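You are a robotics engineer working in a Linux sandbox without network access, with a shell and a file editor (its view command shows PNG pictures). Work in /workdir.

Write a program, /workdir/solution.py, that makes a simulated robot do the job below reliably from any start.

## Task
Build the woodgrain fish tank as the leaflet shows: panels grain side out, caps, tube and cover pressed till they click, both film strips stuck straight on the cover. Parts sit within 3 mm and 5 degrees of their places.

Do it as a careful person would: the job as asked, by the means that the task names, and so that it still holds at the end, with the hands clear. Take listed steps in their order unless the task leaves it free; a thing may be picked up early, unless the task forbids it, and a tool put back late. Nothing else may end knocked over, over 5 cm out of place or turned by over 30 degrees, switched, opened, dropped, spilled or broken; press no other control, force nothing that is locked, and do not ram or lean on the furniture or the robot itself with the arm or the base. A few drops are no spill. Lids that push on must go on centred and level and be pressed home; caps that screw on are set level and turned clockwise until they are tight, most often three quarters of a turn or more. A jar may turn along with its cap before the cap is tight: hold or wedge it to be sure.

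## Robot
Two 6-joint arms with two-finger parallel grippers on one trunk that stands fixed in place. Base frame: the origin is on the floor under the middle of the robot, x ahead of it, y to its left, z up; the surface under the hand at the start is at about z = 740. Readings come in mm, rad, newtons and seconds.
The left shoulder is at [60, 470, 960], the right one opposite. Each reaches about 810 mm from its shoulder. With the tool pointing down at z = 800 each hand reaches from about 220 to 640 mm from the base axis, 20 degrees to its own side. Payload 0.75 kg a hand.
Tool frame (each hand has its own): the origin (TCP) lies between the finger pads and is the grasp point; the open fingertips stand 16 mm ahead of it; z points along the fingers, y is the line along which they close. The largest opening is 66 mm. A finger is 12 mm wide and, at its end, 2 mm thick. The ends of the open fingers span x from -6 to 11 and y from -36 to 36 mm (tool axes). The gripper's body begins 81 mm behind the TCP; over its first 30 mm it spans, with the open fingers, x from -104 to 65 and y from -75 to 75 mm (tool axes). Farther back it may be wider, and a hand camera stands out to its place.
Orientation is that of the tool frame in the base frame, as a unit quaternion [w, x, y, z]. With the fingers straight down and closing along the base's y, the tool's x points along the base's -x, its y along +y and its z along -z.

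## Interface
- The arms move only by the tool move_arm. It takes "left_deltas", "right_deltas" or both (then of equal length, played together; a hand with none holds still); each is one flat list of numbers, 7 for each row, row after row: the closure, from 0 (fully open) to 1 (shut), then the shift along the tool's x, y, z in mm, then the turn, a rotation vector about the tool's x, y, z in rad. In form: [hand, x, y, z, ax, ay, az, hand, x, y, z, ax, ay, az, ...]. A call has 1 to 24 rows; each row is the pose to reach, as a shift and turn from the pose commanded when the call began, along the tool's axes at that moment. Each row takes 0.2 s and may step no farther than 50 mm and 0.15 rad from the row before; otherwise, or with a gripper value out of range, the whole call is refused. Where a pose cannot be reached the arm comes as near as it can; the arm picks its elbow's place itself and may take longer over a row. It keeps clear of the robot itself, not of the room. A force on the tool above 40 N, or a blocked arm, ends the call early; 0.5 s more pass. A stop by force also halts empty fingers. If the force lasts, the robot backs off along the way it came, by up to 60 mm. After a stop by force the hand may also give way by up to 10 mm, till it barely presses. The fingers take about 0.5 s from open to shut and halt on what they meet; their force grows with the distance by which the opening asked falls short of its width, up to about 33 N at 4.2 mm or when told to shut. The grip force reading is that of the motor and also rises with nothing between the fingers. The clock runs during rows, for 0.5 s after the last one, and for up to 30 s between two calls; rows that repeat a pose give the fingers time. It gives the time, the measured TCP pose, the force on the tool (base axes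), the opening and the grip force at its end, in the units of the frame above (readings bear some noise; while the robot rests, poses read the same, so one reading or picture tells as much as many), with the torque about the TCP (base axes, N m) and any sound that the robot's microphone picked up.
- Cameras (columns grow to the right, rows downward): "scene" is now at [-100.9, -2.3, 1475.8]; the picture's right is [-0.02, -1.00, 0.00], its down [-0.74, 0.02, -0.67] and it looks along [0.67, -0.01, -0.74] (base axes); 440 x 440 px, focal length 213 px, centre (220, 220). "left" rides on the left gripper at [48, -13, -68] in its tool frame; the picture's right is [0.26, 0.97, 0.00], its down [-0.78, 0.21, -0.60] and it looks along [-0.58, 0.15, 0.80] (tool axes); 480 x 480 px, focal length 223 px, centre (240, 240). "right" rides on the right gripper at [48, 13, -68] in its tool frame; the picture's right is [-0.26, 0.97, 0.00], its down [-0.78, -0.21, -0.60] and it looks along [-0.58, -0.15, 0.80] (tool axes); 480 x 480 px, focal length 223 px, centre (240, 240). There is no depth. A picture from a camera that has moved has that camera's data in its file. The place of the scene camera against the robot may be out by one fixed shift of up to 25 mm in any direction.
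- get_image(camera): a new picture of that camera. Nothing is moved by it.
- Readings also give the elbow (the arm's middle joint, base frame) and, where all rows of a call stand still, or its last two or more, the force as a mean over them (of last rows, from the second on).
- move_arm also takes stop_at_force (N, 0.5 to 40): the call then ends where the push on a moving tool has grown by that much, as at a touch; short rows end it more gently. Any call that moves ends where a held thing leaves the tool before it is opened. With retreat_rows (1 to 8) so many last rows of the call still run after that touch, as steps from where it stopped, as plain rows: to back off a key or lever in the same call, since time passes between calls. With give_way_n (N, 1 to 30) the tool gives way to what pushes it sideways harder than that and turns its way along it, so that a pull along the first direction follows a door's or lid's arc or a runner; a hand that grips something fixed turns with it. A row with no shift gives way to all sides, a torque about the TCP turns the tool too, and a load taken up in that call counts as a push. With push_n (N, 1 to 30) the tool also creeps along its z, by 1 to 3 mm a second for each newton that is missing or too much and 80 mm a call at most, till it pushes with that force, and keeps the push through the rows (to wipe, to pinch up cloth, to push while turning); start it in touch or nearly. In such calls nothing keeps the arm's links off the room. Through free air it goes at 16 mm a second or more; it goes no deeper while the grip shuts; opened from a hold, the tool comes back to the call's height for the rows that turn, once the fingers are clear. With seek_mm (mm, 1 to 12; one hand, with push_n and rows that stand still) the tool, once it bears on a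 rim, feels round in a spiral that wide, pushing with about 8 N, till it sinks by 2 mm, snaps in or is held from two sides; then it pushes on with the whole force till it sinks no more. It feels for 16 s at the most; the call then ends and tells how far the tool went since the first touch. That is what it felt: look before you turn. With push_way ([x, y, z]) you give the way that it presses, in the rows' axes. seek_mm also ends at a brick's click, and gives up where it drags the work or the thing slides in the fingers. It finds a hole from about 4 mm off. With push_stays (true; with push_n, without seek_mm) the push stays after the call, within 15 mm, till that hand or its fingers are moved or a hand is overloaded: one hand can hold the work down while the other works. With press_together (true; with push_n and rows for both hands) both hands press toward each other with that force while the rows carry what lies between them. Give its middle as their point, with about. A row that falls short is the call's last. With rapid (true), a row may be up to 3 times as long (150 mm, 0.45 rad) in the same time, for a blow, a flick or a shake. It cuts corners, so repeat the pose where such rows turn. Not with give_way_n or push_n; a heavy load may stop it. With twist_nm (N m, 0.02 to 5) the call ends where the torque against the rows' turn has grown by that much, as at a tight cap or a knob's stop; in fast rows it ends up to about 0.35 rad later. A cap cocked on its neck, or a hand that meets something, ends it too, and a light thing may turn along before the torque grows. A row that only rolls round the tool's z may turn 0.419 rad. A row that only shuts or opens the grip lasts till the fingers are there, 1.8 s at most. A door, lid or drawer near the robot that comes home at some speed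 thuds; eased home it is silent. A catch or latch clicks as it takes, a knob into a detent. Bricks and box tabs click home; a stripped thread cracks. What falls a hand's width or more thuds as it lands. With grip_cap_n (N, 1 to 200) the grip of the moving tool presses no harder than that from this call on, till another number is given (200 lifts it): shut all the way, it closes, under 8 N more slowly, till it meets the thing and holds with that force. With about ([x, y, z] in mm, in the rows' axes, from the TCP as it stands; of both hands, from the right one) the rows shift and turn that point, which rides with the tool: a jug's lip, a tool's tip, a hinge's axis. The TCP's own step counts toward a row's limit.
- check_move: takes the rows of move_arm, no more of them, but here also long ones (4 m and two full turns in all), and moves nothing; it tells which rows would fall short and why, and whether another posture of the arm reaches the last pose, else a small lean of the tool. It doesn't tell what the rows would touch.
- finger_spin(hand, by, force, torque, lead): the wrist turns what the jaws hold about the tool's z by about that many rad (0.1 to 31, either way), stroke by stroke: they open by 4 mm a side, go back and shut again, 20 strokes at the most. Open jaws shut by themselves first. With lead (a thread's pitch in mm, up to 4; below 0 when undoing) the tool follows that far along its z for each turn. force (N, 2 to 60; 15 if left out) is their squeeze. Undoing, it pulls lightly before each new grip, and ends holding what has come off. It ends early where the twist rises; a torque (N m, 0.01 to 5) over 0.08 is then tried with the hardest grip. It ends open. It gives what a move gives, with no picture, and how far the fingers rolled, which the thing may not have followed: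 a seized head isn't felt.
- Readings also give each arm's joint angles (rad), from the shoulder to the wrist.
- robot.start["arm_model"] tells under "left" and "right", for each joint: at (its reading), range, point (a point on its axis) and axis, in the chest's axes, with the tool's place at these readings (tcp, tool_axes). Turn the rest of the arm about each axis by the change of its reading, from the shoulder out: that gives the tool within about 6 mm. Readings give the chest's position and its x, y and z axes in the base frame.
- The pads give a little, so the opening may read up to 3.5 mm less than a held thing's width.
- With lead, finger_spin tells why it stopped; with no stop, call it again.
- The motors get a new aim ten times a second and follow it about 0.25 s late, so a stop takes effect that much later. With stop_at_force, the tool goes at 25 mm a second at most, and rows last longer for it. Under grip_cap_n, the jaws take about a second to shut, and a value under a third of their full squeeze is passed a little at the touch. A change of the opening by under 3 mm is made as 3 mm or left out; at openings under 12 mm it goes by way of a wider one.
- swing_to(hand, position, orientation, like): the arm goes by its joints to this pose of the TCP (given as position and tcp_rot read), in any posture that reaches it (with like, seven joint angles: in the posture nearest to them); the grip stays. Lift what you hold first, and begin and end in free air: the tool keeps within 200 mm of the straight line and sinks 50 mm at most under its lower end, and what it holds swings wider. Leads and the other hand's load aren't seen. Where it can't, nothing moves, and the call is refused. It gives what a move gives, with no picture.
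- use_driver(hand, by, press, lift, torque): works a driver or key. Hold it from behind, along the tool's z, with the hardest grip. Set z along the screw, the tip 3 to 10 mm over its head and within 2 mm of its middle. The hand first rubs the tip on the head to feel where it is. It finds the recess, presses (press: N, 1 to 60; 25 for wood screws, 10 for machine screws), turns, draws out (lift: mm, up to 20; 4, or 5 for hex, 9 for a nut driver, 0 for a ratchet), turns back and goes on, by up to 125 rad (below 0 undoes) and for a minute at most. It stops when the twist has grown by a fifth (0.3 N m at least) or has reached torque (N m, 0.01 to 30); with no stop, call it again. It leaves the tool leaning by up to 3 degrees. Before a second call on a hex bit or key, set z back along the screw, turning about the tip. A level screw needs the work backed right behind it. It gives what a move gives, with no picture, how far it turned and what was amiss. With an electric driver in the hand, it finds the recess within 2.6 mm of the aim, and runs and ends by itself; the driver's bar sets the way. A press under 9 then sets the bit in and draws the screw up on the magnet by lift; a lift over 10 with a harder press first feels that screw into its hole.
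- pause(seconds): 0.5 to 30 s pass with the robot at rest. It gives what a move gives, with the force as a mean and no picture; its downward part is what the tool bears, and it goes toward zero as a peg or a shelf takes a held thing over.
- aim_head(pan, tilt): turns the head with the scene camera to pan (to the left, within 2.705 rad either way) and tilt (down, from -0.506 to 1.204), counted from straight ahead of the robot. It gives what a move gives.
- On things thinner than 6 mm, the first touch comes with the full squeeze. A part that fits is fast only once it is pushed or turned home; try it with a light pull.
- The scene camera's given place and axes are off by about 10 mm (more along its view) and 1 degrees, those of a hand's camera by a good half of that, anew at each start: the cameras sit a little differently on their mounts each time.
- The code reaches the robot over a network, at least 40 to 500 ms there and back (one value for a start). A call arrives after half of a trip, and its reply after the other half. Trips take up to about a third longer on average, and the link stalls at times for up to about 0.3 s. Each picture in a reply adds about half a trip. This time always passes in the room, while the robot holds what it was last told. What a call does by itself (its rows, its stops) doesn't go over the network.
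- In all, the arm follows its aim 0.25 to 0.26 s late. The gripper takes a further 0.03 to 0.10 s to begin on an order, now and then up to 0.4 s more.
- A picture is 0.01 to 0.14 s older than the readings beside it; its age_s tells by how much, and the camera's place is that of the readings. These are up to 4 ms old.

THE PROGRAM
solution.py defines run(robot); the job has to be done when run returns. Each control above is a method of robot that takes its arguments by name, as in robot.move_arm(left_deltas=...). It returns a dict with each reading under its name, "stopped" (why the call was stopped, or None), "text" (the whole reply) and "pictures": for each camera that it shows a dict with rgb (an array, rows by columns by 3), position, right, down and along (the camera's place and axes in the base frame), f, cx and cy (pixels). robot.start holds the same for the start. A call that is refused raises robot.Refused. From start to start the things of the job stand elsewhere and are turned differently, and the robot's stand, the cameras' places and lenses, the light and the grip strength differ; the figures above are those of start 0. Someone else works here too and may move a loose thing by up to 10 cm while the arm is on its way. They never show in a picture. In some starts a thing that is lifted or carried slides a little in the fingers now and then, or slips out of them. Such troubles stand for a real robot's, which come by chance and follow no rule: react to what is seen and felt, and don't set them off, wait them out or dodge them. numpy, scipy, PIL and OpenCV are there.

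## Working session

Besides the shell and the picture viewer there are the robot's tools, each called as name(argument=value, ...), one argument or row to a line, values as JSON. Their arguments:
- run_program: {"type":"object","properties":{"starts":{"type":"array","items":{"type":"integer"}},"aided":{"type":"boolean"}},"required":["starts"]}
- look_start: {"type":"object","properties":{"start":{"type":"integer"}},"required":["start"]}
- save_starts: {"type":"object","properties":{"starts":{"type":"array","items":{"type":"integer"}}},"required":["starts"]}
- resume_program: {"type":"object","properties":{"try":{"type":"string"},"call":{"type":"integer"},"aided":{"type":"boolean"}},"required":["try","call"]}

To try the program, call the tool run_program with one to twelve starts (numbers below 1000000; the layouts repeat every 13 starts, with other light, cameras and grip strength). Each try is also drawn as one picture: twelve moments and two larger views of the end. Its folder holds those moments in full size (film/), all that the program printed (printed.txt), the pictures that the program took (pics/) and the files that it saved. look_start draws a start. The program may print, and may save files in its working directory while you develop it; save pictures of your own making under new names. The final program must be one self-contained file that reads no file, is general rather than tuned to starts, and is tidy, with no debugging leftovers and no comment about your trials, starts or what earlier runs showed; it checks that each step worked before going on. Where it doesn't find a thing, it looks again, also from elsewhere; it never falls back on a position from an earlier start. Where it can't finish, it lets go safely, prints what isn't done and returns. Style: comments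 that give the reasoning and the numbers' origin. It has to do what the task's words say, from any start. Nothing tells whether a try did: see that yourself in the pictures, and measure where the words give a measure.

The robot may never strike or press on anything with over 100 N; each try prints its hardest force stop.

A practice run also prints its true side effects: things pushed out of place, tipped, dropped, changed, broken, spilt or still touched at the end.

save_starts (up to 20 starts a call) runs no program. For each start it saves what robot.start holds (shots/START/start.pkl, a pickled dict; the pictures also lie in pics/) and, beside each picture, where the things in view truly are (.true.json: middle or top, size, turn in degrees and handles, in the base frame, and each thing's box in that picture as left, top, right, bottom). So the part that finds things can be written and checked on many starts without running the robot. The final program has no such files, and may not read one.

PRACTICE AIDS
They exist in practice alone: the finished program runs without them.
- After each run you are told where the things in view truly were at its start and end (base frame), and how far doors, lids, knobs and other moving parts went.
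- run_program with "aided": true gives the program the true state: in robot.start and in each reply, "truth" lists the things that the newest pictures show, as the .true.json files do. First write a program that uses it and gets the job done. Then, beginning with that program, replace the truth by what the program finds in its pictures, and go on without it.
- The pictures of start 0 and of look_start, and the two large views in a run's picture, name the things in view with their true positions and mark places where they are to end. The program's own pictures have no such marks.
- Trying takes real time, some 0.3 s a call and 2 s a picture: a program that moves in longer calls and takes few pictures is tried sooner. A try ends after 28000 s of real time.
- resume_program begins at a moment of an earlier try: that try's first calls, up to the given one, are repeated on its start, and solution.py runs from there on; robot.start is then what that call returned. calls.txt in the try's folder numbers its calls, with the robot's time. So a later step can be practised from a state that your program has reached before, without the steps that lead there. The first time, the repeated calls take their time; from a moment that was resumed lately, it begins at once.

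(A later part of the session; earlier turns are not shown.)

```bash
cd /workdir && cat src/10_geom.py src/20_shapes.py src/25_parts.py
```

```text
import collections
import copy
import functools
import itertools

import cv2
import numpy as np
from scipy import ndimage
from scipy.optimize import linprog
from scipy.spatial import ConvexHull
from scipy.spatial.transform import Rotation

DEG = np.pi / 180
EX, EY, EZ = np.eye(3)


# ----------------------------------------------------------------------------
# Poses (4 x 4 matrices, mm) and twists (shift, then rotation vector)
# ----------------------------------------------------------------------------

def unit(v):
    v = np.asarray(v, float)
    return v / (np.linalg.norm(v, axis=-1, keepdims=True) + 1e-12)


def shift(x=0.0, y=0.0, z=0.0):
    T = np.eye(4)
    T[:3, 3] = x, y, z
    return T


def turn(axis, angle):
    """A turn about axis 0, 1 or 2."""
    i, j = (axis + 1) % 3, (axis + 2) % 3
    T = np.eye(4)
    T[i, i] = T[j, j] = np.cos(angle)
    T[j, i] = np.sin(angle)
    T[i, j] = -T[j, i]
    return T


def inv(T):
    out = np.eye(4)
    out[:3, :3] = T[:3, :3].T
    out[:3, 3] = -T[:3, :3].T @ T[:3, 3]
    return out


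def apply(T, points):
    return np.asarray(points, float) @ T[:3, :3].T + T[:3, 3]


def twist(v):
    T = shift(*v[:3])
    T[:3, :3] = cv2.Rodrigues(np.array(v[3:], float))[0]
    return T


def untwist(T):
    return np.r_[T[:3, 3], Rotation.from_matrix(T[:3, :3]).as_rotvec()]


def adjoint(T):
    """Turns a small twist in the frame T into one about the base's origin."""
    A = np.zeros((6, 6))
    A[:3, :3] = A[3:, 3:] = T[:3, :3]
    A[:3, 3:] = np.cross(T[:3, 3], T[:3, :3].T).T
    return A


def yaw_of(T):
    return np.arctan2(T[1, 0] - T[0, 1], T[0, 0] + T[1, 1])


def wrap(angle):
    return (angle + np.pi) % (2 * np.pi) - np.pi


# ----------------------------------------------------------------------------
# Kinematics. The lengths are the distances between the joints' points in
# robot.start["arm_model"]; its third joint is a dummy and is left out.
# ----------------------------------------------------------------------------

SIDE = {"left": 1, "right": -1}
UPPER_ARM = np.array([59.55, 0.0, 300.0])
FOREARM, HAND = 300.0, 199.75


def shoulder(side):
    return np.array([60.0, 470.0 * SIDE[side], 960.0])


def chain(side, q):
    """The tool's pose, and each joint's axis and a point on it."""
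    s = SIDE[side]
    upper = shift(*shoulder(side)) @ turn(2, -s * q[0]) @ turn(1, q[1])
    fore = upper @ shift(*UPPER_ARM) @ turn(1, q[2])
    wrist = fore @ shift(z=FOREARM) @ turn(2, -s * q[3]) @ turn(1, q[4])
    tool = wrist @ turn(2, -s * q[5]) @ shift(z=HAND)
    axes = np.array([-s * EZ, upper[:3, 1], fore[:3, 1], -s * fore[:3, 2], wrist[:3, 1], -s * wrist[:3, 2]])
    points = np.array([T[:3, 3] for T in (upper, upper, fore, wrist, wrist, wrist)])
    return tool, axes, points


def forward(side, q):
    return chain(side, q)[0]


def jacobian(side, q, about=None):
    """Shift of a point (the TCP if none is given) and turn, in base axes, per joint."""
    tool, axes, points = chain(side, q)
    about = tool[:3, 3] if about is None else about
    return np.vstack([np.cross(axes, about - points).T, axes.T])


def inverse(side, T):
    """Joint angles (elbow up, wrist bent down) for one pose or a stack of poses.

    A pose out of reach gives the stretched arm, which no joint limit used here admits."""
    s = SIDE[side]
    w = T[..., :3, 3] - HAND * T[..., :3, 2] - shoulder(side)
    heading = np.arctan2(w[..., 1], w[..., 0])
    upper, crook = np.linalg.norm(UPPER_ARM), np.arctan2(UPPER_ARM[0], UPPER_ARM[2])
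    bend = np.arccos(np.clip(((w * w).sum(-1) - upper ** 2 - FOREARM ** 2) / (2 * upper * FOREARM), -1, 1))
    lean = (np.arctan2(np.hypot(w[..., 0], w[..., 1]), w[..., 2])
            - np.arctan2(FOREARM * np.sin(bend), upper + FOREARM * np.cos(bend)))
    ch, sh, cp, sp = np.cos(heading), np.sin(heading), np.cos(lean + bend), np.sin(lean + bend)
    fore = np.stack([np.stack(axis, -1) for axis in
                     ((ch * cp, sh * cp, -sp), (-sh, ch, 0 * ch), (ch * sp, sh * sp, cp))], -2)
    M = fore @ T[..., :3, :3]
    return np.stack([-s * heading, lean - crook, bend + crook, -s * np.arctan2(M[..., 1, 2], M[..., 0, 2]),
                     np.arccos(np.clip(M[..., 2, 2], -1, 1)), -s * np.arctan2(M[..., 2, 1], -M[..., 2, 0])], -1)


def read_joints(side, reply):
    """The joint readings come in steps of 0.1 degrees (1 mm at the tool); the TCP
    reading is ten times finer, so both are fitted together."""
    q = np.array(reply[side + "_joint angles"], float)[[0, 1, 3, 4, 5, 6]]
    tool, J = forward(side, q), jacobian(side, q)
    read = Rotation.from_quat(np.roll(reply[side + "_tcp_rot"], -1))
    turned = (read * Rotation.from_matrix(tool[:3, :3]).inv()).as_rotvec()
    mm, rad = 0.05, 0.0006
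    A = np.vstack([J[:3] / mm, J[3:] / rad, np.eye(6) / rad])
    b = np.r_[(reply[side + "_position"] - tool[:3, 3]) / mm, turned / rad, np.zeros(6)]
    return q + np.linalg.lstsq(A, b, rcond=None)[0]


# ----------------------------------------------------------------------------
# Shapes: every thing is a few convex pieces, which serve both to predict its
# edges in a picture and to keep the hands off it.
# ----------------------------------------------------------------------------

# Each surface's median RGB in pictures balanced on the board, and the spread of its hue.
COLOURS = {
    "table": ((175, 153, 106), 0.1), "board": ((145, 180, 140), 0.1),
    "dark": ((80, 79, 70), 0.1), "shade": ((33, 34, 28), 0.15),
    "grain": ((220, 150, 90), 0.25), "grain side": ((100, 66, 33), 0.3),
    "pale": ((230, 218, 177), 0.08), "pale side": ((125, 116, 88), 0.08),
    "wood": ((110, 84, 55), 0.2), "white": ((212, 214, 197), 0.1), "silver": ((195, 203, 188), 0.08),
    "gold": ((112, 104, 40), 0.28), "unknown": ((128, 128, 128), 9.0),
}
COLOUR = {name: i for i, name in enumerate(COLOURS)}


class Piece:
    """A convex solid. `paint` is a colour's name or gives one for a face's normal."""

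    def __init__(self, points, paint, creases=False, edges=True, glass=False):
        hull = ConvexHull(np.asarray(points, float))
        planes, face = np.unique(hull.equations.round(4) + 0.0, axis=0, return_inverse=True)
        self.points, self.triangles = hull.points[hull.vertices], hull.points[hull.simplices]
        self.normals, self.offsets = planes[:, :3], planes[:, 3]
        self.colours = np.array([COLOUR[paint(n) if callable(paint) else paint] for n in self.normals])
        self.creases, self.glass = creases, glass
        found = [(*np.delete(hull.simplices[i], k), face[i], face[j])
                 for i, others in enumerate(hull.neighbors) for k, j in enumerate(others)
                 if edges and not glass and i < j and face[i] != face[j]]
        found = np.array(found, int).reshape(-1, 4)
        self.ends, self.faces = hull.points[found[:, :2]], found[:, 2:]


def box(xs, ys, zs, paint, bevel=0.0, **options):
    corners = np.array(list(itertools.product(xs, ys, zs)), float)
    if bevel:
        inward = bevel * np.sign(corners.mean(0) - corners)
        corners = np.vstack([corners + inward * (1 - axis) for axis in np.eye(3)])
    return Piece(corners, paint, **options)


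def lathe(profile, paint, frame=np.eye(4), sides=20, **options):
    """A solid of revolution about z from (radius, height) pairs."""
    angles = np.arange(sides) * 2 * np.pi / sides
    points = [(r * np.cos(a), r * np.sin(a), z) for r, z in profile for a in angles]
    return Piece(apply(frame, points), paint, **options)


def skin(pieces, spacing):
    """Points all over the pieces' surfaces, their corners among them."""
    points = []
    for a, b, c in np.concatenate([piece.triangles for piece in pieces]):
        n = int(np.linalg.norm([a - b, b - c, c - a], axis=1).max() / spacing) + 1
        i, j = np.triu_indices(n + 1)
        points.append(a + np.outer(j / n, b - a) + np.outer(i / n, c - b))
    points = np.vstack([piece.points for piece in pieces] + points)
    return points[np.unique(np.rint(points / spacing), axis=0, return_index=True)[1]]


def span(half, middle=0.0):
    return middle - half, middle + half


def lit(top, side):
    """The light comes from above, so upright faces are darker."""
    return lambda normal: top if normal[2] > 0.5 else side


BLACK = lit("dark", "shade")


# A thing's frame: the origin under its middle, x away from the robot and y to the
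# left when it stands as in the leaflet. Outer sizes are the kit's and the task's;
# the details were measured in close pictures.

def finger_shape(sign):
    """A finger, from its gripping face. The pad can't be seen, and the root only hides things."""
    blade = [(x, y, 13.5) for x in (-0.4, 9.9) for y in (0.1, 0.4)]
    blade += [(-22, 5.9, -48.1), (-22, 25, -48.1), (19.5, 6.2, -36.1), (19.5, 23.3, -36.1)]
    root = [(x, y, z) for x, z in ((19, -34), (26, -42), (28, -50), (25, -58), (-23, -45), (-25, -90), (18, -90))
            for y in (4.5, 24.5 if z > -40 else 29)]
    return [Piece(np.array(blade) * [1, sign, 1], "shade"),
            box(span(6), (0, 2 * sign), (0, 16), "unknown", glass=True),
            Piece(np.array(root) * [1, sign, 1], "unknown", edges=False)]


def palm_shape(side):
    """The fingers' rail, the motor, the block on the back, the camera and the wrist."""
    blocks = (((-30, 29), span(75), (-118, -81)), ((-27, 30), span(20), (-165, -118)),
              ((-104, -27), span(42), (-152, -100)), ((38, 65), span(12, -14 * SIDE[side]), (-88, -63)))
    return [box(*block, "unknown", edges=False) for block in blocks] + [
        lathe([(38, -235), (38, -160)], "unknown", sides=8, edges=False)]


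def forearm_shape():
    """From the wrist back to the elbow."""
    return [lathe([(42, -FOREARM), (42, 0)], "unknown", sides=8, edges=False)]


BOARD = np.array([170.0, 430.0])  # half sizes of the green board
TABLE = -9.0  # the table's top, from the board's


def board_shape():
    return [box(span(BOARD[0]), span(BOARD[1]), (TABLE, 0), lit("board", "table"), creases=True)]


def table_shape():
    """The table, as far as it matters round the board."""
    return [box((-190, 430), (-600, 520), (-50, TABLE), "table", edges=False)]


def leaflet_shape():
    """It leans on its stand like a tent."""
    return [Piece([(x, y, z) for x, z in ((-96, 0), (0, 265), (96, 0)) for y in span(210)], "white", edges=False)]


RACK_SLOTS = (-57, -19, 19, 57)


def rack_shape():
    return [box(span(72), span(50), (0, 8), "wood", edges=False)] + [
        box(span(2.5, x + side), span(50), (8, 18), "wood", edges=False) for x in RACK_SLOTS for side in (-5, 5)]


def block_shape():
    return [box(span(40), span(60), (0, 23.5), "unknown", edges=False)]


def rest_shape():
    return [box(span(18), span(50), (0, 8), "wood", edges=False)] + [
        box(span(4, x), span(4, y), (8, 25), "wood", edges=False) for x in (-13, 13) for y in (-44, 44)]


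def strip_shape(droop=2.5):
    """A film strip; its ends droop where they overhang the block."""
    ends = [Piece([(x, side * y, z + face) for x in span(13.5) for y, z in ((66, 0), (88, -droop)) for face in span(0.5)],
                  "grain") for side in (-1, 1)]
    return [box(span(13.5), span(66), span(0.5), "grain"), *ends]


def panel_shape(length):
    """The grain faces -x."""
    def paint(normal):
        return "pale" if normal[2] > 0.5 else "grain side" if normal[0] < -0.5 else "pale side"
    return [box(span(2), span(length / 2), (0, 40), paint, creases=True)]


POSTS = [(67.5 * sx, 107.5 * sy) for sx in (1, -1) for sy in (1, -1)]
FLOOR, POST_TOP = 8.0, 48.0


def plinth_shape():
    """A floor and four posts, each with a peg and with two grooves, 6 mm wide and deep."""
    pieces = [box(span(75), span(115), (0, FLOOR), BLACK, 1.0)]
    for x, y in POSTS:
        for xs, ys in ((span(6), span(6)), ((-6, -3), (-12, 6)), ((3, 6), (-12, 6)),
                       ((-12, 6), (-6, -3)), ((-12, 6), (3, 6))):
            pieces.append(box(x + np.sign(x) * np.array(xs), y + np.sign(y) * np.array(ys),
                              (FLOOR - 1, POST_TOP), BLACK, 1.0))
        pieces.append(lathe([(2.9, 47), (2.9, 55), (2, 56)], BLACK, shift(x, y), 12))
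    return pieces


def tank_shape():
    """Only the black rim shows reliably; the glass is there to be kept clear of."""
    walls = [wall for s in (-1, 1) for wall in (((s * 60, s * 57), span(100)), (span(60), (s * 100, s * 97)))]
    return ([box(*wall, (110, 120), "shade") for wall in walls]
            + [box(*wall, (0, 110), "unknown", glass=True) for wall in walls])


LAMP = 30.0  # the lamp lies so far behind the hood's middle, and the handle as far before it


def hood_shape():
    """Lip, plate, handle and reflector; at each end a pad for the cover, a socket and a clip."""
    pieces = [box(span(56), span(96), (0, 4), "shade", edges=False),
              box(span(62), span(102), (3.6, 9), BLACK, 1.2),
              box(span(5.5, -LAMP), span(21.8), (8, 26.7), BLACK, 1.0),
              box(span(16, LAMP), span(66), (8, 9.3), "silver")]
    for s in (-1, 1):
        pieces += [box(span(24, LAMP), (s * 69, s * 92), (9, 13), "dark", edges=False),
                   box(span(11, LAMP), (s * 69.5, s * 77.5), (12, 31.5), "white", 1.0)]
        pieces += [box(span(2, LAMP + x), span(2.6, s * 58), (8, 25), "white", 1.0) for x in span(10.7)]
    return pieces


def cover_shape():
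    outline = ((28, 0), (28, 30), (-6, 30), (-28, 8), (-28, 0))
    return [Piece([(x, y, z) for x, z in outline for y in span(95)], BLACK, creases=True)]


def tube_shape():
    """Its origin is the middle of its axis."""
    return [lathe([(radius, -half), (radius, half)], paint, turn(0, np.pi / 2), 24)
            for radius, half, paint in ((8, 60, "white"), (7, 68, "unknown"))]


def cap_shape():
    dome = [(7.6 * np.cos(a), 12 + 7.2 * np.sin(a)) for a in np.array([0, 20, 40, 60, 80]) * DEG]
    return [lathe([(7.1, 0), (7.6, 0.5), *dome], "gold")]
```

```bash
cd /workdir && cat src/30_vision.py
```

```text
# ----------------------------------------------------------------------------
# One Kalman filter holds all that is uncertain: the errors of the arms'
# readings, the cameras' mounts and the pose of each thing on what carries it.
# Pictures update it through the things' edges. So whatever one picture shows
# together is known well against each other, whatever the readings' errors are.
# ----------------------------------------------------------------------------

class Node:
    """A frame that rides on its parent, with six states for the error of its pose."""

    size, found = 6, True

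    def __init__(self, world, name, parent=None, local=np.eye(4), pieces=()):
        self.world, self.name, self.parent, self.pieces = world, name, parent, list(pieces)
        self.local = local.copy()
        self.states = world.enrol(self)

    @property
    def pose(self):
        return self.local if self.parent is None else self.parent.pose @ self.local

    def gain(self):
        """The frame's twist in the base for a change of each state."""
        G = np.zeros((6, len(self.world.cov))) if self.parent is None else self.parent.gain()
        G[:, self.states] = adjoint(self.pose)[:, :self.size]
        return G

    def nudge(self, change):
        self.local = self.local @ twist(change)

    def doubt(self, sigmas, about=np.eye(4)):
        """It may have moved by about so much (mm and degrees, in a frame on it)."""
        root = adjoint(about) * sigmas * [1, 1, 1, DEG, DEG, DEG]
        self.world.cov[self.states, self.states] += root @ root.T

    def put(self, parent, local, sigmas, about=np.eye(4)):
        """Starts anew from a pose on a parent."""
        self.parent, self.local = parent, local.copy()
        self.world.cov[self.states, :] = self.world.cov[:, self.states] = 0
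        self.doubt(sigmas, about)

    def hand_to(self, parent):
        """Changes the carrier, keeping the pose and all that is known of it."""
        F = np.eye(len(self.world.cov))
        F[self.states] = np.linalg.solve(adjoint(self.pose), self.gain() - parent.gain())
        self.parent, self.local = parent, inv(parent.pose) @ self.pose
        self.world.cov = F @ self.world.cov @ F.T

    @property
    def hand(self):
        """The tool that carries it, if any."""
        return self if isinstance(self, Tool) else self.parent and self.parent.hand

    def rides_on(self, other):
        return self is other or (self.parent is not None and self.parent.rides_on(other))


class Fixture(Node):
    """A frame whose pose on its parent is known exactly."""

    size = 0

    def nudge(self, change):
        pass


class Tool(Node):
    """The true tool frame: the read joint angles plus errors in three groups.

    Six fixed offsets, four sags in proportion to the weight's lever about a
    joint, and six loose angles (play, load) that are renewed as the arm moves.
    The offsets' 0.04 rad each add up to the 2 to 6 degrees that the robot is said to be off."""

    size = 16
    LOOSE = np.array([1.5, 1.5, 2.5, 3, 3, 3.5]) * 1e-3

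    def __init__(self, world, side):
        stand = Node(world, side + " shoulder", None, shift(*shoulder(side)))
        stand.doubt([2, 2, 2, 0.4, 0.4, 0])
        super().__init__(world, side + " hand", stand)
        self.side, self.joints, self.local = side, np.zeros(6), np.zeros(self.size)
        self.weights = self.basis(self.joints)
        world.cov[self.states, self.states] = np.diag(np.r_[np.full(6, 0.04), np.full(4, 0.01), self.LOOSE] ** 2)

    def basis(self, q):
        levers = -jacobian(self.side, q, apply(forward(self.side, q), [0, 0, -110]))[2]
        return np.hstack([np.eye(6), np.diag(levers / [1, 500, 300, 100, 100, 1])[:, 1:5], np.eye(6)])

    @property
    def origin(self):
        return self.parent.pose @ shift(*-shoulder(self.side))

    @property
    def angles(self):
        return self.joints + self.weights @ self.local

    @property
    def pose(self):
        return self.origin @ forward(self.side, self.angles)

    def gain(self):
        G = self.parent.gain()
        G[:, self.states] = jacobian(self.side, self.angles, np.zeros(3)) @ self.weights
        return G

    def nudge(self, change):
        self.local = self.local + change

    def loosen(self, share):
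        """Lets so much of what is known of each loose angle lapse."""
        loose = np.arange(self.states.stop - 6, self.states.stop)
        keep = np.sqrt(1 - np.clip(share, 0, 1)) * np.ones(6)
        cov = self.world.cov
        cov[loose, :] *= keep[:, None]
        cov[:, loose] *= keep
        cov[loose, loose] += (1 - keep ** 2) * self.LOOSE ** 2
        self.local = self.local * np.r_[np.ones(self.size - 6), keep]

    def moved_to(self, q):
        self.loosen(1 - np.exp(-np.abs(q - self.joints).max() / 0.3))
        self.joints, self.weights = q, self.basis(q)


class View:
    """A picture and the camera's node."""

    def __init__(self, picture, camera):
        self.camera, self.f = camera, picture["f"]
        self.centre = np.array([picture["cx"], picture["cy"]]) - 0.5
        self.image = cv2.GaussianBlur(picture["rgb"].astype(np.float32), (0, 0), 0.6)
        self.size = len(self.image)
        self.hands = None  # for a view that is kept: the hands' pieces, where they were in it

    def pixels(self, points):
        """Pixels of points given in the camera's frame."""
        return points[..., :2] / np.maximum(points[..., 2:], 1e-3) * self.f + self.centre

    def rays(self, pixels):
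        flat = (pixels - self.centre) / self.f
        return np.concatenate([flat, np.ones_like(flat[..., :1])], -1)

    def inside(self, pixels, border=3):
        return ((pixels > border) & (pixels < self.size - 1 - border)).all(-1)

    def colours(self, pixels):
        grid = pixels.astype(np.float32)
        return cv2.remap(self.image, grid[..., 0], grid[..., 1], cv2.INTER_LINEAR, borderMode=cv2.BORDER_REPLICATE)


# Log RGB to brightness and two hues. The hues weigh more, as shadows leave them alone.
OPPONENT = np.array([[1 / 3, 1 / 3, 1 / 3], [2.5, -2.5, 0], [0.75, 0.75, -1.5]])


def tone(rgb):
    return np.log(np.asarray(rgb, np.float32) + 12) @ OPPONENT.T


TONES = tone([rgb for rgb, _ in COLOURS.values()])
SPREADS = np.array([spread for _, spread in COLOURS.values()])


def cast(view, placed, pixels):
    """Depth and colour of the first piece on the ray of each pixel."""
    rays = view.rays(pixels)
    depth, colour = np.full(len(rays), np.inf), np.full(len(rays), COLOUR["unknown"])
    for piece, T in placed:
        corners = apply(T, piece.points)
        if piece.glass or corners[:, 2].max() < 5:
            continue
        near = np.arange(len(rays))
        if corners[:, 2].min() > 5:
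            spots = view.pixels(corners)
            (left, top), (right, bottom) = spots.min(0), spots.max(0)
            u, v = pixels.T
            near = np.flatnonzero((u >= left) & (u <= right) & (v >= top) & (v <= bottom))
        if not len(near):
            continue
        normals = piece.normals @ T[:3, :3].T
        slope = rays[near] @ normals.T + 1e-12
        reach = (normals @ T[:3, 3] - piece.offsets) / slope
        entries = np.where(slope < 0, reach, -np.inf)
        enter, leave = entries.max(1), np.where(slope > 0, reach, np.inf).min(1)
        hit = (enter < leave) & (enter > 0) & (enter < depth[near])
        depth[near[hit]] = enter[hit]
        colour[near[hit]] = piece.colours[entries[hit].argmax(1)]
    return depth, colour


class Marks:
    """Points on the edges that a view should show, with the change of tone across each."""

    def __init__(self, view, bodies, others, spacing):
        to_camera = inv(view.camera.pose)
        frames = {body: to_camera @ body.pose for body in [*bodies, *others]}
        ends, owner = [np.zeros((0, 2, 3))], [np.zeros(0, int)]
        for i, body in enumerate(bodies):
            eye = inv(frames[body])[:3, 3]
            for piece in body.pieces:
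                front = (piece.normals @ eye + piece.offsets > 0)[piece.faces]
                shown = front.any(1) if piece.creases else front[:, 0] != front[:, 1]
                ends.append(apply(frames[body], piece.ends[shown]))
                owner.append(np.full(shown.sum(), i))
        ends, owner = np.concatenate(ends), np.concatenate(owner)

        # Walk along the edges in fine steps and keep a point every `spacing` pixels.
        way = ends[:, 1] - ends[:, 0]
        counts = np.ceil(np.linalg.norm(way, axis=1) / 0.6).astype(int)
        edge = np.repeat(np.arange(len(ends)), counts)
        step = way[edge] / counts[edge, None]
        points = ends[edge, 0] + step * (np.arange(len(edge)) - (np.cumsum(counts) - counts)[edge] + 0.5)[:, None]
        pixels = view.pixels(points)
        along = view.pixels(points + step) - pixels
        length = np.linalg.norm(along, axis=1) * (view.inside(pixels) & (points[:, 2] > 15))
        keep = np.flatnonzero(np.diff(np.cumsum(length) // spacing, prepend=0))
        points, pixels, along, owner = points[keep], pixels[keep], unit(along[keep]), owner[edge[keep]]
        across = along[:, ::-1] * [1, -1]

        # An edge counts where nothing hides it and no second one, nearly as strong, runs right beside it.
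        probes = pixels + np.array([-1.6, -0.15, 0, 0.15, 1.6])[:, None, None] * across
        placed = [(piece, T) for body, T in frames.items() for piece in body.pieces] + (view.hands or [])
        depth, colour = (a.reshape(5, -1) for a in cast(view, placed, probes.reshape(-1, 2)))
        steps = np.diff(TONES[colour[[0, 1, 3, 4]]], axis=0)
        before, here, after = np.linalg.norm(steps, axis=2)
        keep = ((depth[2] > points[:, 2] - 0.7) & (here > 0.35) & (np.maximum(before, after) < 0.55 * here)
                & (colour != COLOUR["unknown"]).all(0))
        self.view, self.bodies = view, bodies
        self.points, self.pixels, self.along, self.across, self.owner, self.change = (
            a[keep] for a in (points, pixels, along, across, owner, steps.sum(0)))
        # An edge between two faces of one material may vanish with the light, so missing it tells nothing.
        self.sure = np.linalg.norm(self.change * [0.4, 1, 1], axis=1) > 0.32

    def slopes(self):
        """Pixels across the edge for a change of each state."""
        camera = self.view.camera
        pose, (x, y, z) = camera.pose, self.points.T
        a, b = self.across.T
        push = np.stack([a, b, -(a * x + b * y) / z], 1) * (self.view.f / z)[:, None] @ pose[:3, :3].T
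        wrench = np.hstack([push, np.cross(apply(pose, self.points), push)])
        base = camera.gain()
        H = np.zeros((len(wrench), base.shape[1]))
        for i, body in enumerate(self.bodies):
            H[self.owner == i] = wrench[self.owner == i] @ (body.gain() - base)
        return H

    def matches(self, reach):
        """For each pixel within `reach` across each edge: the exact place of a step
        of tone that peaks there, and how well (0 to 1) it suits the expected one."""
        steps = np.arange(-reach - 2, reach + 3)
        line = self.pixels[:, None] + steps[:, None] * self.across[:, None]
        rgb = sum(self.view.colours(line + k * self.along[:, None]) for k in (-1.3, 0, 1.3)) / 3
        way, size = unit(self.change), np.linalg.norm(self.change, axis=1)[:, None]
        level = (rgb * (way @ OPPONENT / (rgb.mean(1) + 12))[:, None]).sum(2)
        slope = level[:, 2:] - level[:, :-2]
        before, here, after = slope[:, :-2], slope[:, 1:-1], slope[:, 2:]
        place = steps[2:-2] + 0.5 * (after - before) / np.maximum(2 * here - before - after, 1e-6)
        tones = tone(rgb)
        jump = tones[:, 4:] - tones[:, :-4]
        rise = (jump * way[:, None]).sum(2)
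        likeness = rise / (np.linalg.norm(jump, axis=2) + 1e-6)
        quality = np.clip((rise - 0.1) / (0.35 * size), 0, 1) * np.clip((likeness - 0.3) / 0.4, 0, 1)
        peak = (here > before) & (here >= after) & (here > 0.03) & self.view.inside(line[:, 2:-2], 1)
        return np.where(peak, place, 0), quality * peak


class World:
    def __init__(self):
        self.nodes, self.cov = [], np.zeros((0, 0))
        self.random = np.random.default_rng(0)

    def enrol(self, node):
        self.nodes.append(node)
        self.cov = np.pad(self.cov, (0, node.size))
        return slice(len(self.cov) - node.size, len(self.cov))

    def save(self):
        return self.cov.copy(), [(node.parent, node.local) for node in self.nodes]

    def restore(self, saved):
        self.cov = saved[0].copy()
        for node, (parent, local) in zip(self.nodes, saved[1]):
            node.parent, node.local = parent, local

    def nudge(self, change):
        for node in self.nodes:
            node.nudge(change[node.states])

    def solids(self):
        return [node for node in self.nodes if node.pieces and node.found]

    def marks(self, view, bodies, spacing=4.0):
        return Marks(view, bodies, [body for body in self.solids() if view.hands is None or not body.hand], spacing)

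    def search(self, marks, moved):
        """The change of the states that lays most edges on suitable steps of tone.

        A cloud of guesses from the filter's own spread is drawn ever tighter round
        the best ones, on scores that are blurred ever less."""
        H = marks.slopes()
        values, vectors = np.linalg.eigh(self.cov)
        root = vectors * np.sqrt(np.maximum(values, 0))
        U, S, Vt = np.linalg.svd(H @ root, full_matrices=False)
        count = int(np.clip((S > np.sqrt(len(H))).sum(), 1, 8))
        U, S, Vt = U[:, :count], S[:count], Vt[:count]
        spread = S / np.sqrt(len(H))
        if np.linalg.norm(spread) < 1.2:
            return 0 * moved
        # The few edges that lie across the many count for more: they alone fix that direction.
        weights = (U ** 2).sum(1) ** 0.7
        reach = int(np.clip(4 * np.linalg.norm(spread), 8, 60))
        quality, rows, before = marks.matches(reach)[1], np.arange(len(H)), (H @ moved) @ U / S
        guesses = self.random.normal(size=(1500, count)) * np.linspace(0, 1.3, 1500)[:, None]
        for blur in np.geomspace(max(spread[0] / 2.5, 1.5), 1.0, 7):
            ramp = np.arange(-int(2.5 * blur), int(2.5 * blur) + 1)
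            scores = ndimage.grey_dilation(np.log(quality + 1e-4), structure=-0.5 * (ramp[None] / blur) ** 2)
            scores = np.pad(np.exp(scores), ((0, 0), (1, 1)))
            at = np.clip(np.rint(guesses @ (U * S).T).astype(int) + reach + 1, 0, 2 * reach + 2)
            total = scores[rows, at] @ weights / weights.sum() - 0.003 * ((guesses + before) ** 2).sum(1)
            best = guesses[np.argsort(-total)[:30]]
            jitter = self.random.normal(size=(600, count)) * np.minimum(blur / spread / np.sqrt(count), 0.6)
            guesses = np.vstack([best, np.tile(best, (20, 1)) + jitter])
        return root @ Vt.T @ best[0]

    def fit(self, view, bodies):
        """Updates the filter from the edges of these bodies. Gives each one's support:
        the share of its expected edge points that the picture shows, and their number."""
        moved = np.zeros(len(self.cov))
        identity = np.eye(len(moved))
        information = 0 * identity
        # After a large step the marks lie beside other stretches of their edges, so the search is repeated.
        for _ in range(3):
            marks = self.marks(view, bodies, 6.0)
            if len(marks.owner) < 6:
                break
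            change = self.search(marks, moved)
            small = np.abs(marks.slopes() @ change).max() < 5
            self.nudge(change)
            moved = moved + change
            if small:
                break
        for widths in ((3.0, 2.5, 2.0, 1.5), (1.5, 1.2, 1.0, 0.8), (0.8, 0.7)):
            marks = self.marks(view, bodies)
            if not len(marks.owner):
                return {body: (0.0, 0) for body in bodies}
            H = marks.slopes()
            place, quality = marks.matches(int(3 * widths[0]) + 1)
            change = 0 * moved
            for width in widths:
                miss = place - (H @ change)[:, None]
                pull = quality * np.exp(-0.5 * (miss / width) ** 2)
                total = pull.sum(1)
                # Errors along an edge go together, so a point counts as if it were
                # 1.2 pixels off, not the 0.2 that its own noise would give.
                weight = total / (total + 0.2) / max(1.2, width) ** 2
                target = (pull * place).sum(1) / (total + 1e-9) + H @ moved
                information = H.T @ (H * weight[:, None])
                change = np.linalg.solve(identity + self.cov @ information, self.cov @ (H.T @ (weight * target))) - moved
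            self.nudge(change)
            moved = moved + change
        cov = np.linalg.solve(identity + self.cov @ information, self.cov)
        self.cov = (cov + cov.T) / 2
        return self.support(view, bodies)

    def support(self, view, bodies, within=1.2):
        marks = self.marks(view, bodies)
        if not len(marks.owner):
            return {body: (0.0, 0) for body in bodies}
        place, quality = marks.matches(int(within) + 1)
        found = ((np.abs(place) < within) & (quality > 0.3)).any(1)
        counts = np.bincount(marks.owner, marks.sure, len(bodies))
        shares = np.bincount(marks.owner, found & marks.sure, len(bodies)) / np.maximum(counts, 1)
        return {body: (shares[i], counts[i]) for i, body in enumerate(bodies)}
```

```bash
cd /workdir && cat src/40_arm.py src/45_bench.py
```

```text
# ----------------------------------------------------------------------------
# Moving the arms. Paths are lists of true joint angles; the errors of the
# readings and the joints' friction are added on the way to the command.
# ----------------------------------------------------------------------------

class Trouble(Exception):
    """A step went wrong in a way that a new look and a new plan may mend."""


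def require(condition, complaint):
    if not condition:
        raise Trouble(complaint)


class Friction:
    """A joint stops short of its command by a bias (its load) plus half its dead band,
    signed by the way it came. A filter per joint learns both as the arm moves."""

    # Command less reading, in rad, for a stretched arm; the shoulder's shrinks with its load.
    TYPICAL = np.array([[0, 2.5], [-25, 21], [-5, 4], [0, 2], [-2.5, 2], [0, 2]]) * 1e-3
    SCATTER = 0.0025

    def __init__(self):
        self.state = self.TYPICAL.copy()
        self.drift = np.array([np.diag([0.002, 0.08 * half]) ** 2 for half in self.TYPICAL[:, 1]])
        self.cov = 9 * self.drift

    @staticmethod
    def load(q):
        lever = UPPER_ARM[2] * np.sin(q[1]) + UPPER_ARM[0] * np.cos(q[1]) + FOREARM * np.sin(q[1] + q[2])
        return np.array([1, 0.25 + lever / 700, 1, 1, 1, 1])

    def lag(self, q, way=0):
        return (self.state[:, 0] + way * self.state[:, 1]) * self.load(q)

    def learn(self, q, lag, way, travel):
        self.cov += self.drift * min(travel + 0.03, 1.0)
        for j in np.flatnonzero(way):
            h = np.array([1, way[j]]) * self.load(q)[j]
            gain = self.cov[j] @ h / (h @ self.cov[j] @ h + self.SCATTER ** 2)
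            self.state[j] += gain * (lag[j] - h @ self.state[j])
            self.cov[j] -= np.outer(gain, h @ self.cov[j])


OPEN, ROW_TIME = 66.0, 0.2
# The joints' ranges less a margin, cut short where the elbow or the wrist would come straight.
LIMITS = np.array([[-1.0, 2.0], [-1.0, 1.2], [0.45, 2.7], [-2.9, 2.9], [0.25, 2.12], [-2.97, 2.97]])
STIFFNESS = np.array([100, 350, 350, 60, 115, 30])  # N m / rad: read torque against command less reading
PARK = np.array([-0.35, -0.3, 1.9, 0, 1.54, 0])  # high up at the side, out of the scene camera's way


@functools.lru_cache(None)
def hand_points(side, opening):
    """Points all over a hand, and the room that each needs: none at the fingertips, 6 mm at the palm."""
    fingers = [skin(finger_shape(sign)[:2], 4) + [0, sign * opening / 2, 0] for sign in (1, -1)]
    roots = [skin(finger_shape(sign)[2:], 10) + [0, sign * opening / 2, 0] for sign in (1, -1)]
    points = np.vstack([*fingers, *roots, skin(palm_shape(side), 13)])
    return points, np.minimum(0.08 * (16 - points[:, 2]), 6)


class Arm:
    def __init__(self, world, side):
        self.side, self.tool, self.friction = side, Tool(world, side), Friction()
        # The mount as the task gives it: 15 degrees round the tool, leaning in by 36.7 degrees.
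        mount = turn(2, -15 * DEG * SIDE[side]) @ shift(49.2, 0, -68) @ turn(1, -36.7 * DEG) @ turn(2, 90 * DEG)
        self.camera = Node(world, side, self.tool, mount)
        self.camera.doubt([4, 4, 5, 0.5, 0.5, 0.5])
        self.fingers = [Fixture(world, "finger", self.tool, pieces=finger_shape(sign)) for sign in (1, -1)]
        self.limbs = [*self.fingers, Fixture(world, "palm", self.tool, pieces=palm_shape(side)),
                      Fixture(world, "forearm", self.tool, pieces=forearm_shape())]
        self.aim, self.opening, self.width, self.force = None, OPEN, OPEN, np.zeros(3)
        self.held = self.grasp = None

    def limb_frames(self, angles, opening):
        forearm = shift(z=-HAND) @ turn(2, SIDE[self.side] * angles[5]) @ turn(1, -angles[4])
        return [shift(y=opening / 2), shift(y=-opening / 2), np.eye(4), forearm]

    def stand(self, joints, width):
        self.tool.moved_to(joints)
        self.width = width
        for limb, frame in zip(self.limbs, self.limb_frames(joints, width)):
            limb.local = frame

    def read(self, reply):
        self.stand(read_joints(self.side, reply), reply[self.side + "_width"])
        self.force = np.array(reply[self.side + "_force"])

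    def pieces(self, angles, opening):
        pose = self.pose_at(angles)
        return [(piece, pose @ frame) for limb, frame in zip(self.limbs, self.limb_frames(angles, opening))
                for piece in limb.pieces]

    def cloud(self, angles, opening):
        """The hand and forearm as points with margins, in the tool's frame."""
        points, margins = hand_points(self.side, round(opening))
        bone = apply(self.limb_frames(angles, opening)[3], np.outer(np.linspace(0, -FOREARM, 8), EZ))
        return np.vstack([points, bone]), np.r_[margins, np.full(len(bone), 50)]

    def strain(self, angles):
        """Grows as a joint nears its limit, and is infinite beyond."""
        readings = angles - self.tool.local[:6]
        room = np.minimum(readings - LIMITS[:, 0], LIMITS[:, 1] - readings)
        return np.where((room > 0).all(-1), 2 * np.exp(-room / 0.12).sum(-1), np.inf)

    def solve(self, pose):
        return inverse(self.side, inv(self.tool.origin) @ pose)

    def pose_at(self, angles):
        return self.tool.origin @ forward(self.side, angles)

    def line(self, goal, start=None):
        """The path of a straight move."""
        start = self.tool.pose if start is None else start
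        way = untwist(inv(start) @ goal)
        count = int(max(np.linalg.norm(way[:3]) / 8, np.linalg.norm(way[3:]) / 0.08)) + 1
        return list(self.solve(np.array([start @ twist(way * (i + 1) / count) for i in range(count)])))

    def reading_for(self, angles):
        return angles - self.tool.basis(angles - self.tool.local[:6]) @ self.tool.local

    def pushing(self, pose, force):
        """The command that bends the joints' springs so far that the hand, held at the pose, exerts the force."""
        q = self.reading_for(self.solve(pose))
        torques = force @ jacobian(self.side, q, apply(forward(self.side, q), TIP))[:3] / 1000
        return q + self.friction.lag(q, np.clip(torques / 0.2, -1, 1)) + torques / STIFFNESS

    def rows(self, commands):
        origin = inv(forward(self.side, self.aim))
        return [float(value) for q in commands
                for value in (1 - self.opening / OPEN, *untwist(origin @ forward(self.side, q)))]


def strides(side, path):
    """The length of each step of a path. A radian of the hand's turn, or of any joint's,
    counts as 340 mm, as the limits for a row (50 mm, 0.15 rad) have it."""
    poses = [forward(side, q) for q in path]
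    steps = np.array([untwist(inv(a) @ b) for a, b in zip(poses, poses[1:])])
    turns = np.maximum(np.linalg.norm(steps[:, 3:], axis=1), np.abs(np.diff(path, axis=0)).max(1))
    return np.maximum(np.linalg.norm(steps[:, :3], axis=1), 340 * turns) + 1e-6


def resample(path, places, ticks):
    return np.stack([np.interp(ticks, places, column) for column in path.T], 1)


class Rig:
    """The robot's two arms."""

    def __init__(self, robot, world):
        self.robot, self.clicks = robot, 0
        self.arms = self.left, self.right = [Arm(world, side) for side in SIDE]
        self.take(robot.start)

    def other(self, arm):
        return self.right if arm is self.left else self.left

    def take(self, reply):
        for arm in self.arms:
            arm.read(reply)
        self.clicks += "click" in reply["text"]
        return reply

    def swing(self, arm, angles):
        """The one move to an absolute pose; after it the commanded pose is known."""
        pose = forward(arm.side, angles)
        self.take(self.robot.swing_to(hand=arm.side, position=pose[:3, 3].tolist(),
                                      orientation=np.roll(Rotation.from_matrix(pose[:3, :3]).as_quat(), 1).tolist(),
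                                      like=np.insert(angles, 2, 0).tolist()))
        arm.aim = angles

    def command(self, tracks, **options):
        """Plays equally long lists of commanded joint angles, with rows put in where a step
        is too long for one. Tells whether they ran to their end."""
        tracks = {arm: np.array([arm.aim, *track]) for arm, track in tracks.items()}
        splits = np.max([strides(arm.side, track) for arm, track in tracks.items()], 0) // 47 + 1
        ticks = np.concatenate([i + np.arange(1, n + 1) / n for i, n in enumerate(splits)])
        for first in range(0, len(ticks), 24):
            batch = {arm: resample(track, np.arange(len(track)), ticks[first:first + 24]) for arm, track in tracks.items()}
            rows = {arm.side + "_deltas": arm.rows(track) for arm, track in batch.items()}
            reply = self.take(self.robot.move_arm(**rows, **options))
            cut_short = reply["stopped"] or "out of reach" in reply["text"]
            for arm, track in batch.items():
                arm.aim = arm.tool.joints if cut_short else track[-1]
            if cut_short:
                return False
        return True

    def follow(self, paths, speed=210.0, free=True, **options):
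        """Moves arms along their paths together (mm/s). `free` says that they touch nothing.

        The last command is held for two rows while the joints catch up, and then put in the
        middle of the dead band, where they stay put instead of creeping on."""
        paths = {arm: np.array([arm.tool.angles, *path]) for arm, path in paths.items()}
        lengths = {arm: np.r_[0, np.cumsum(strides(arm.side, path))] for arm, path in paths.items()}
        count = int(max(length[-1] for length in lengths.values()) / (ROW_TIME * speed)) + 1
        tracks, wanted = {}, {}
        for arm, path in paths.items():
            angles = resample(path, lengths[arm], np.linspace(0, lengths[arm][-1], count + 1))
            wanted[arm] = np.array([arm.reading_for(q) for q in angles])
            ways = np.clip(np.diff(wanted[arm], axis=0) * count / 0.001, -1, 1)
            track = [q + arm.friction.lag(q, way) for q, way in zip(wanted[arm][1:], ways)]
            tracks[arm] = track + [track[-1]] * 2 + [wanted[arm][-1] + arm.friction.lag(wanted[arm][-1])]
        done = self.command(tracks, **options)
        if done and free:
            for arm, q in wanted.items():
                way = np.sign(q[-1] - q[-2]) * (np.abs(q[-1] - q[-2]) * count > Friction.SCATTER)
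                arm.friction.learn(q[-1], tracks[arm][-2] - arm.tool.joints, way, np.abs(q[-1] - q[0]).max())
        return done

    def grip(self, openings, **options):
        if any(arm.opening != opening for arm, opening in openings.items()):
            for arm, opening in openings.items():
                arm.opening = opening
            self.command({arm: [arm.aim] * 4 for arm in openings}, **options)


# ----------------------------------------------------------------------------
# The kit: how each part can lie and be gripped, and where it belongs.
# ----------------------------------------------------------------------------

# The tool's pose on the part, the width gripped, the opening to come with, and a penalty.
Grasp = collections.namedtuple("Grasp", "pose width opening penalty")

TILTS = np.arange(-60, 61, 7.5) * DEG
# The corners of a fingertip (pad and blade) and the spot of the pad that does the holding.
TIP_CORNERS, TIP = np.array([[-6, 0, 16], [6, 0, 16], [11, 0, 13.5]]), np.array([0, 0, 9.0])


def pinches(point, closing, width, play, penalty=0.0, down=-EZ):
    """Grasps at every tilt about the closing line and with the hand either way round.
    The pads lie over the point, and the fingertips reach just as far down as it."""
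    grasps = []
    for sign, tilt in itertools.product((1, -1), TILTS):
        pose = np.eye(4)
        pose[:3, :3] = np.column_stack([np.cross(sign * closing, down), sign * closing, down])
        pose = pose @ turn(1, tilt)
        reach = ((TIP_CORNERS - TIP) @ pose[:3, :3].T @ down).max()
        pose[:3, 3] = point - reach * down - pose[:3, :3] @ TIP
        grasps.append(Grasp(pose, width, min(width + 2 * play, OPEN), penalty + 0.6 * tilt ** 2))
    return grasps


def turned(rest, first, last, step=5):
    return [turn(2, yaw * DEG) @ rest for yaw in range(first, last, step)]


ANY_WAY, EITHER_END = turned(np.eye(4), 0, 360), turned(np.eye(4), -90, 90)


class Part(Node):
    """A loose thing. `rests` are the poses in which it can lie on a flat top; lifted by `rise`,
    it is clear of its holder or seat, and an empty hand is clear of it."""

    def __init__(self, world, name, pieces, rests, grasps=(), round_about=None, rise=45.0):
        super().__init__(world, name, world.board, pieces=pieces)
        self.grasps, self.rests, self.round_about, self.rise = list(grasps), rests, round_about, rise
        corners = np.vstack([piece.points for piece in pieces])
        self.middle, self.radius = (corners.min(0) + corners.max(0)) / 2, np.linalg.norm(np.ptp(corners, axis=0)) / 2
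        self.small, self.skin = self.radius < 50, skin(pieces, max(self.radius / 25, 3))
        self.found = self.seated = False

    @property
    def group(self):
        """The part and all that is built on it."""
        return [part for part in self.world.parts if part.rides_on(self)]

    def mark(self, found):
        for part in self.group:
            part.found = found

    def unsettle(self, mm):
        """It may have slid by about so much: between the pads, or on what it stands on."""
        if self.hand:
            self.doubt(mm * np.array([1, 0.1, 1, 0.2, 2, 0.2]), inv(self.local) @ shift(*TIP))
        else:
            self.doubt(mm * np.array([1, 1, 0.1, 0.05, 0.05, 0.5]), inv(self.pose) @ shift(*self.pose[:3, 3]))


def make_panel(world, length):
    # By its faces anywhere along the top; one that lies flat, across its edges.
    places = np.arange(-90, 91, 15.0)
    places = places[np.abs(places) < length / 2 - 10]
    grasps = [g for y in places for g in pinches([0, y, 19], EX, 4, 6, (y / 60) ** 2)]
    grasps += [g for y in places[::2] for s in (-1, 1) for g in pinches([1.5 * s, y, 20], EZ, 40, 8, 3, s * EX)]
    rests = [rest for s in (-1, 1) for rest in turned(shift(z=2) @ turn(1, s * np.pi / 2) @ shift(z=-20), -90, 90)]
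    return Part(world, "long panel" if length > 150 else "short panel", panel_shape(length), rests, grasps, rise=62)


def make_cap(world):
    ways = [turn(2, a)[:3, 0] for a in np.arange(0, 180, 15) * DEG]
    grasps = [g for closing in ways for g in pinches([0, 0, 2], closing, 15, 5)]
    # Where room is short, it is taken higher up and with less play.
    grasps += [g for closing in ways for g in pinches([0, 0, 5], closing, 15, 3, 1.5)]
    # One that lies on its side, with its x down, is taken from there.
    grasps += pinches([3, 0, 8], EY, 15, 5, 0.5, EX)
    rests = [np.eye(4), *turned(shift(-9, 0, 7.6) @ turn(1, np.pi / 2), 0, 360, 45)]
    return Part(world, "cap", cap_shape(), rests, grasps, 2)


SIGHTS = 14  # the filter keeps track of where so many past pictures were taken from


class Bench(World):
    """The green board and all that stands on or round it."""

    def __init__(self):
        super().__init__()
        self.board = Node(self, "board", pieces=board_shape())
        self.viewpoints = itertools.cycle([Node(self, "viewpoint") for _ in range(SIGHTS)])
        self.table = Fixture(self, "table", self.board, pieces=table_shape())
        self.rack = Fixture(self, "rack", self.board, shift(-68, 280), rack_shape())
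        self.block = Fixture(self, "block", self.board, shift(-107.5, 0), block_shape())
        self.rest = Fixture(self, "rest", self.board, shift(-110, -300), rest_shape())

        self.plinth = Part(self, "plinth", plinth_shape(), EITHER_END, [
            g for x, y in POSTS for closing in (EX, EY)
            for g in pinches([x, y, 24] - 3 * np.sign([x, y, 0]) * closing, closing, 18, 8)])
        self.panels = [make_panel(self, length) for length in (121, 121, 201, 201)]
        self.caps = [make_cap(self) for _ in POSTS]
        self.tank = Part(self, "tank", tank_shape(), EITHER_END,
                         [g for x in span(58.5) for g in pinches([x, 0, 92], EX, 3, 9)], rise=75)
        self.hood = Part(self, "hood", hood_shape(), ANY_WAY,
                         pinches([-LAMP, 0, 11], EX, 11, 7) + pinches([-LAMP, 0, 11], EY, 43.5, 8, 1.0))
        self.tube = Part(self, "tube", tube_shape(), turned(shift(z=8), -90, 90),
                         [g for y in range(-30, 31, 15) for g in pinches([0, y, -6.5], EX, 16, 6, (y / 30) ** 2)], 1)
        self.cover = Part(self, "cover", cover_shape(), ANY_WAY,
                          [g for y in range(-45, 46, 15) for g in pinches([0, y, 1.5], EX, 56, 5, (y / 30) ** 2)])
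        self.strips = [Part(self, "film strip", strip_shape(), turned(shift(z=24.5), -90, 90)) for _ in range(2)]
        self.leaflet = Part(self, "leaflet", leaflet_shape(), turned(np.eye(4), -40, 41))
        # Of things of one colour the larger comes first, as the smaller would fit into its outline.
        self.parts = [self.leaflet, self.plinth, self.hood, self.cover, self.tank,
                      *self.panels[::-1], *self.strips, self.tube, *self.caps]

        # What lies in a holder is first expected there; the panels lean 5 degrees in their slots.
        homes = [(panel, self.rack, shift(x, 0, 8) @ turn(1, -5 * DEG), [1, 2, 0.3, 0.1, 2, 0.3])
                 for panel, x in zip(self.panels, RACK_SLOTS)]
        homes += [(strip, self.block, shift(x, 0, 24.5), [1, 1, 0.5, 0.1, 0.1, 0.5])
                  for strip, x in zip(self.strips, span(27.5))]
        homes += [(self.tube, self.rest, shift(z=19), [1, 2, 0.5, 0.1, 0, 0.3])]
        for part, holder, local, sigmas in homes:
            part.put(holder, local, sigmas)
            part.found = True

    def bodies(self):
        return [self.board] + [part for part in self.parts if part.found]

    def floor(self, x, y):
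        """The height of the broad top, if any, on which a small thing would come to lie."""
        height = ground(x, y)
        for body, which in ((self.rack, 0), (self.block, 0), (self.plinth, 0), (self.hood, 1)):
            if body.found:
                slab, frame = body.pieces[which], inv(self.board.pose) @ body.pose
                low, high = slab.points.min(0), slab.points.max(0)
                places = apply(inv(frame), np.stack([x, y, height], -1))
                over = ((places > low) & (places < high))[..., :2].all(-1)
                height = np.where(over, height + high[2] - places[..., 2], height)
        return height


def ground(x, y):
    """The height of the board, or of the table beside it."""
    return np.where((np.abs(x) < BOARD[0]) & (np.abs(y) < BOARD[1]), 0.0, TABLE)
```

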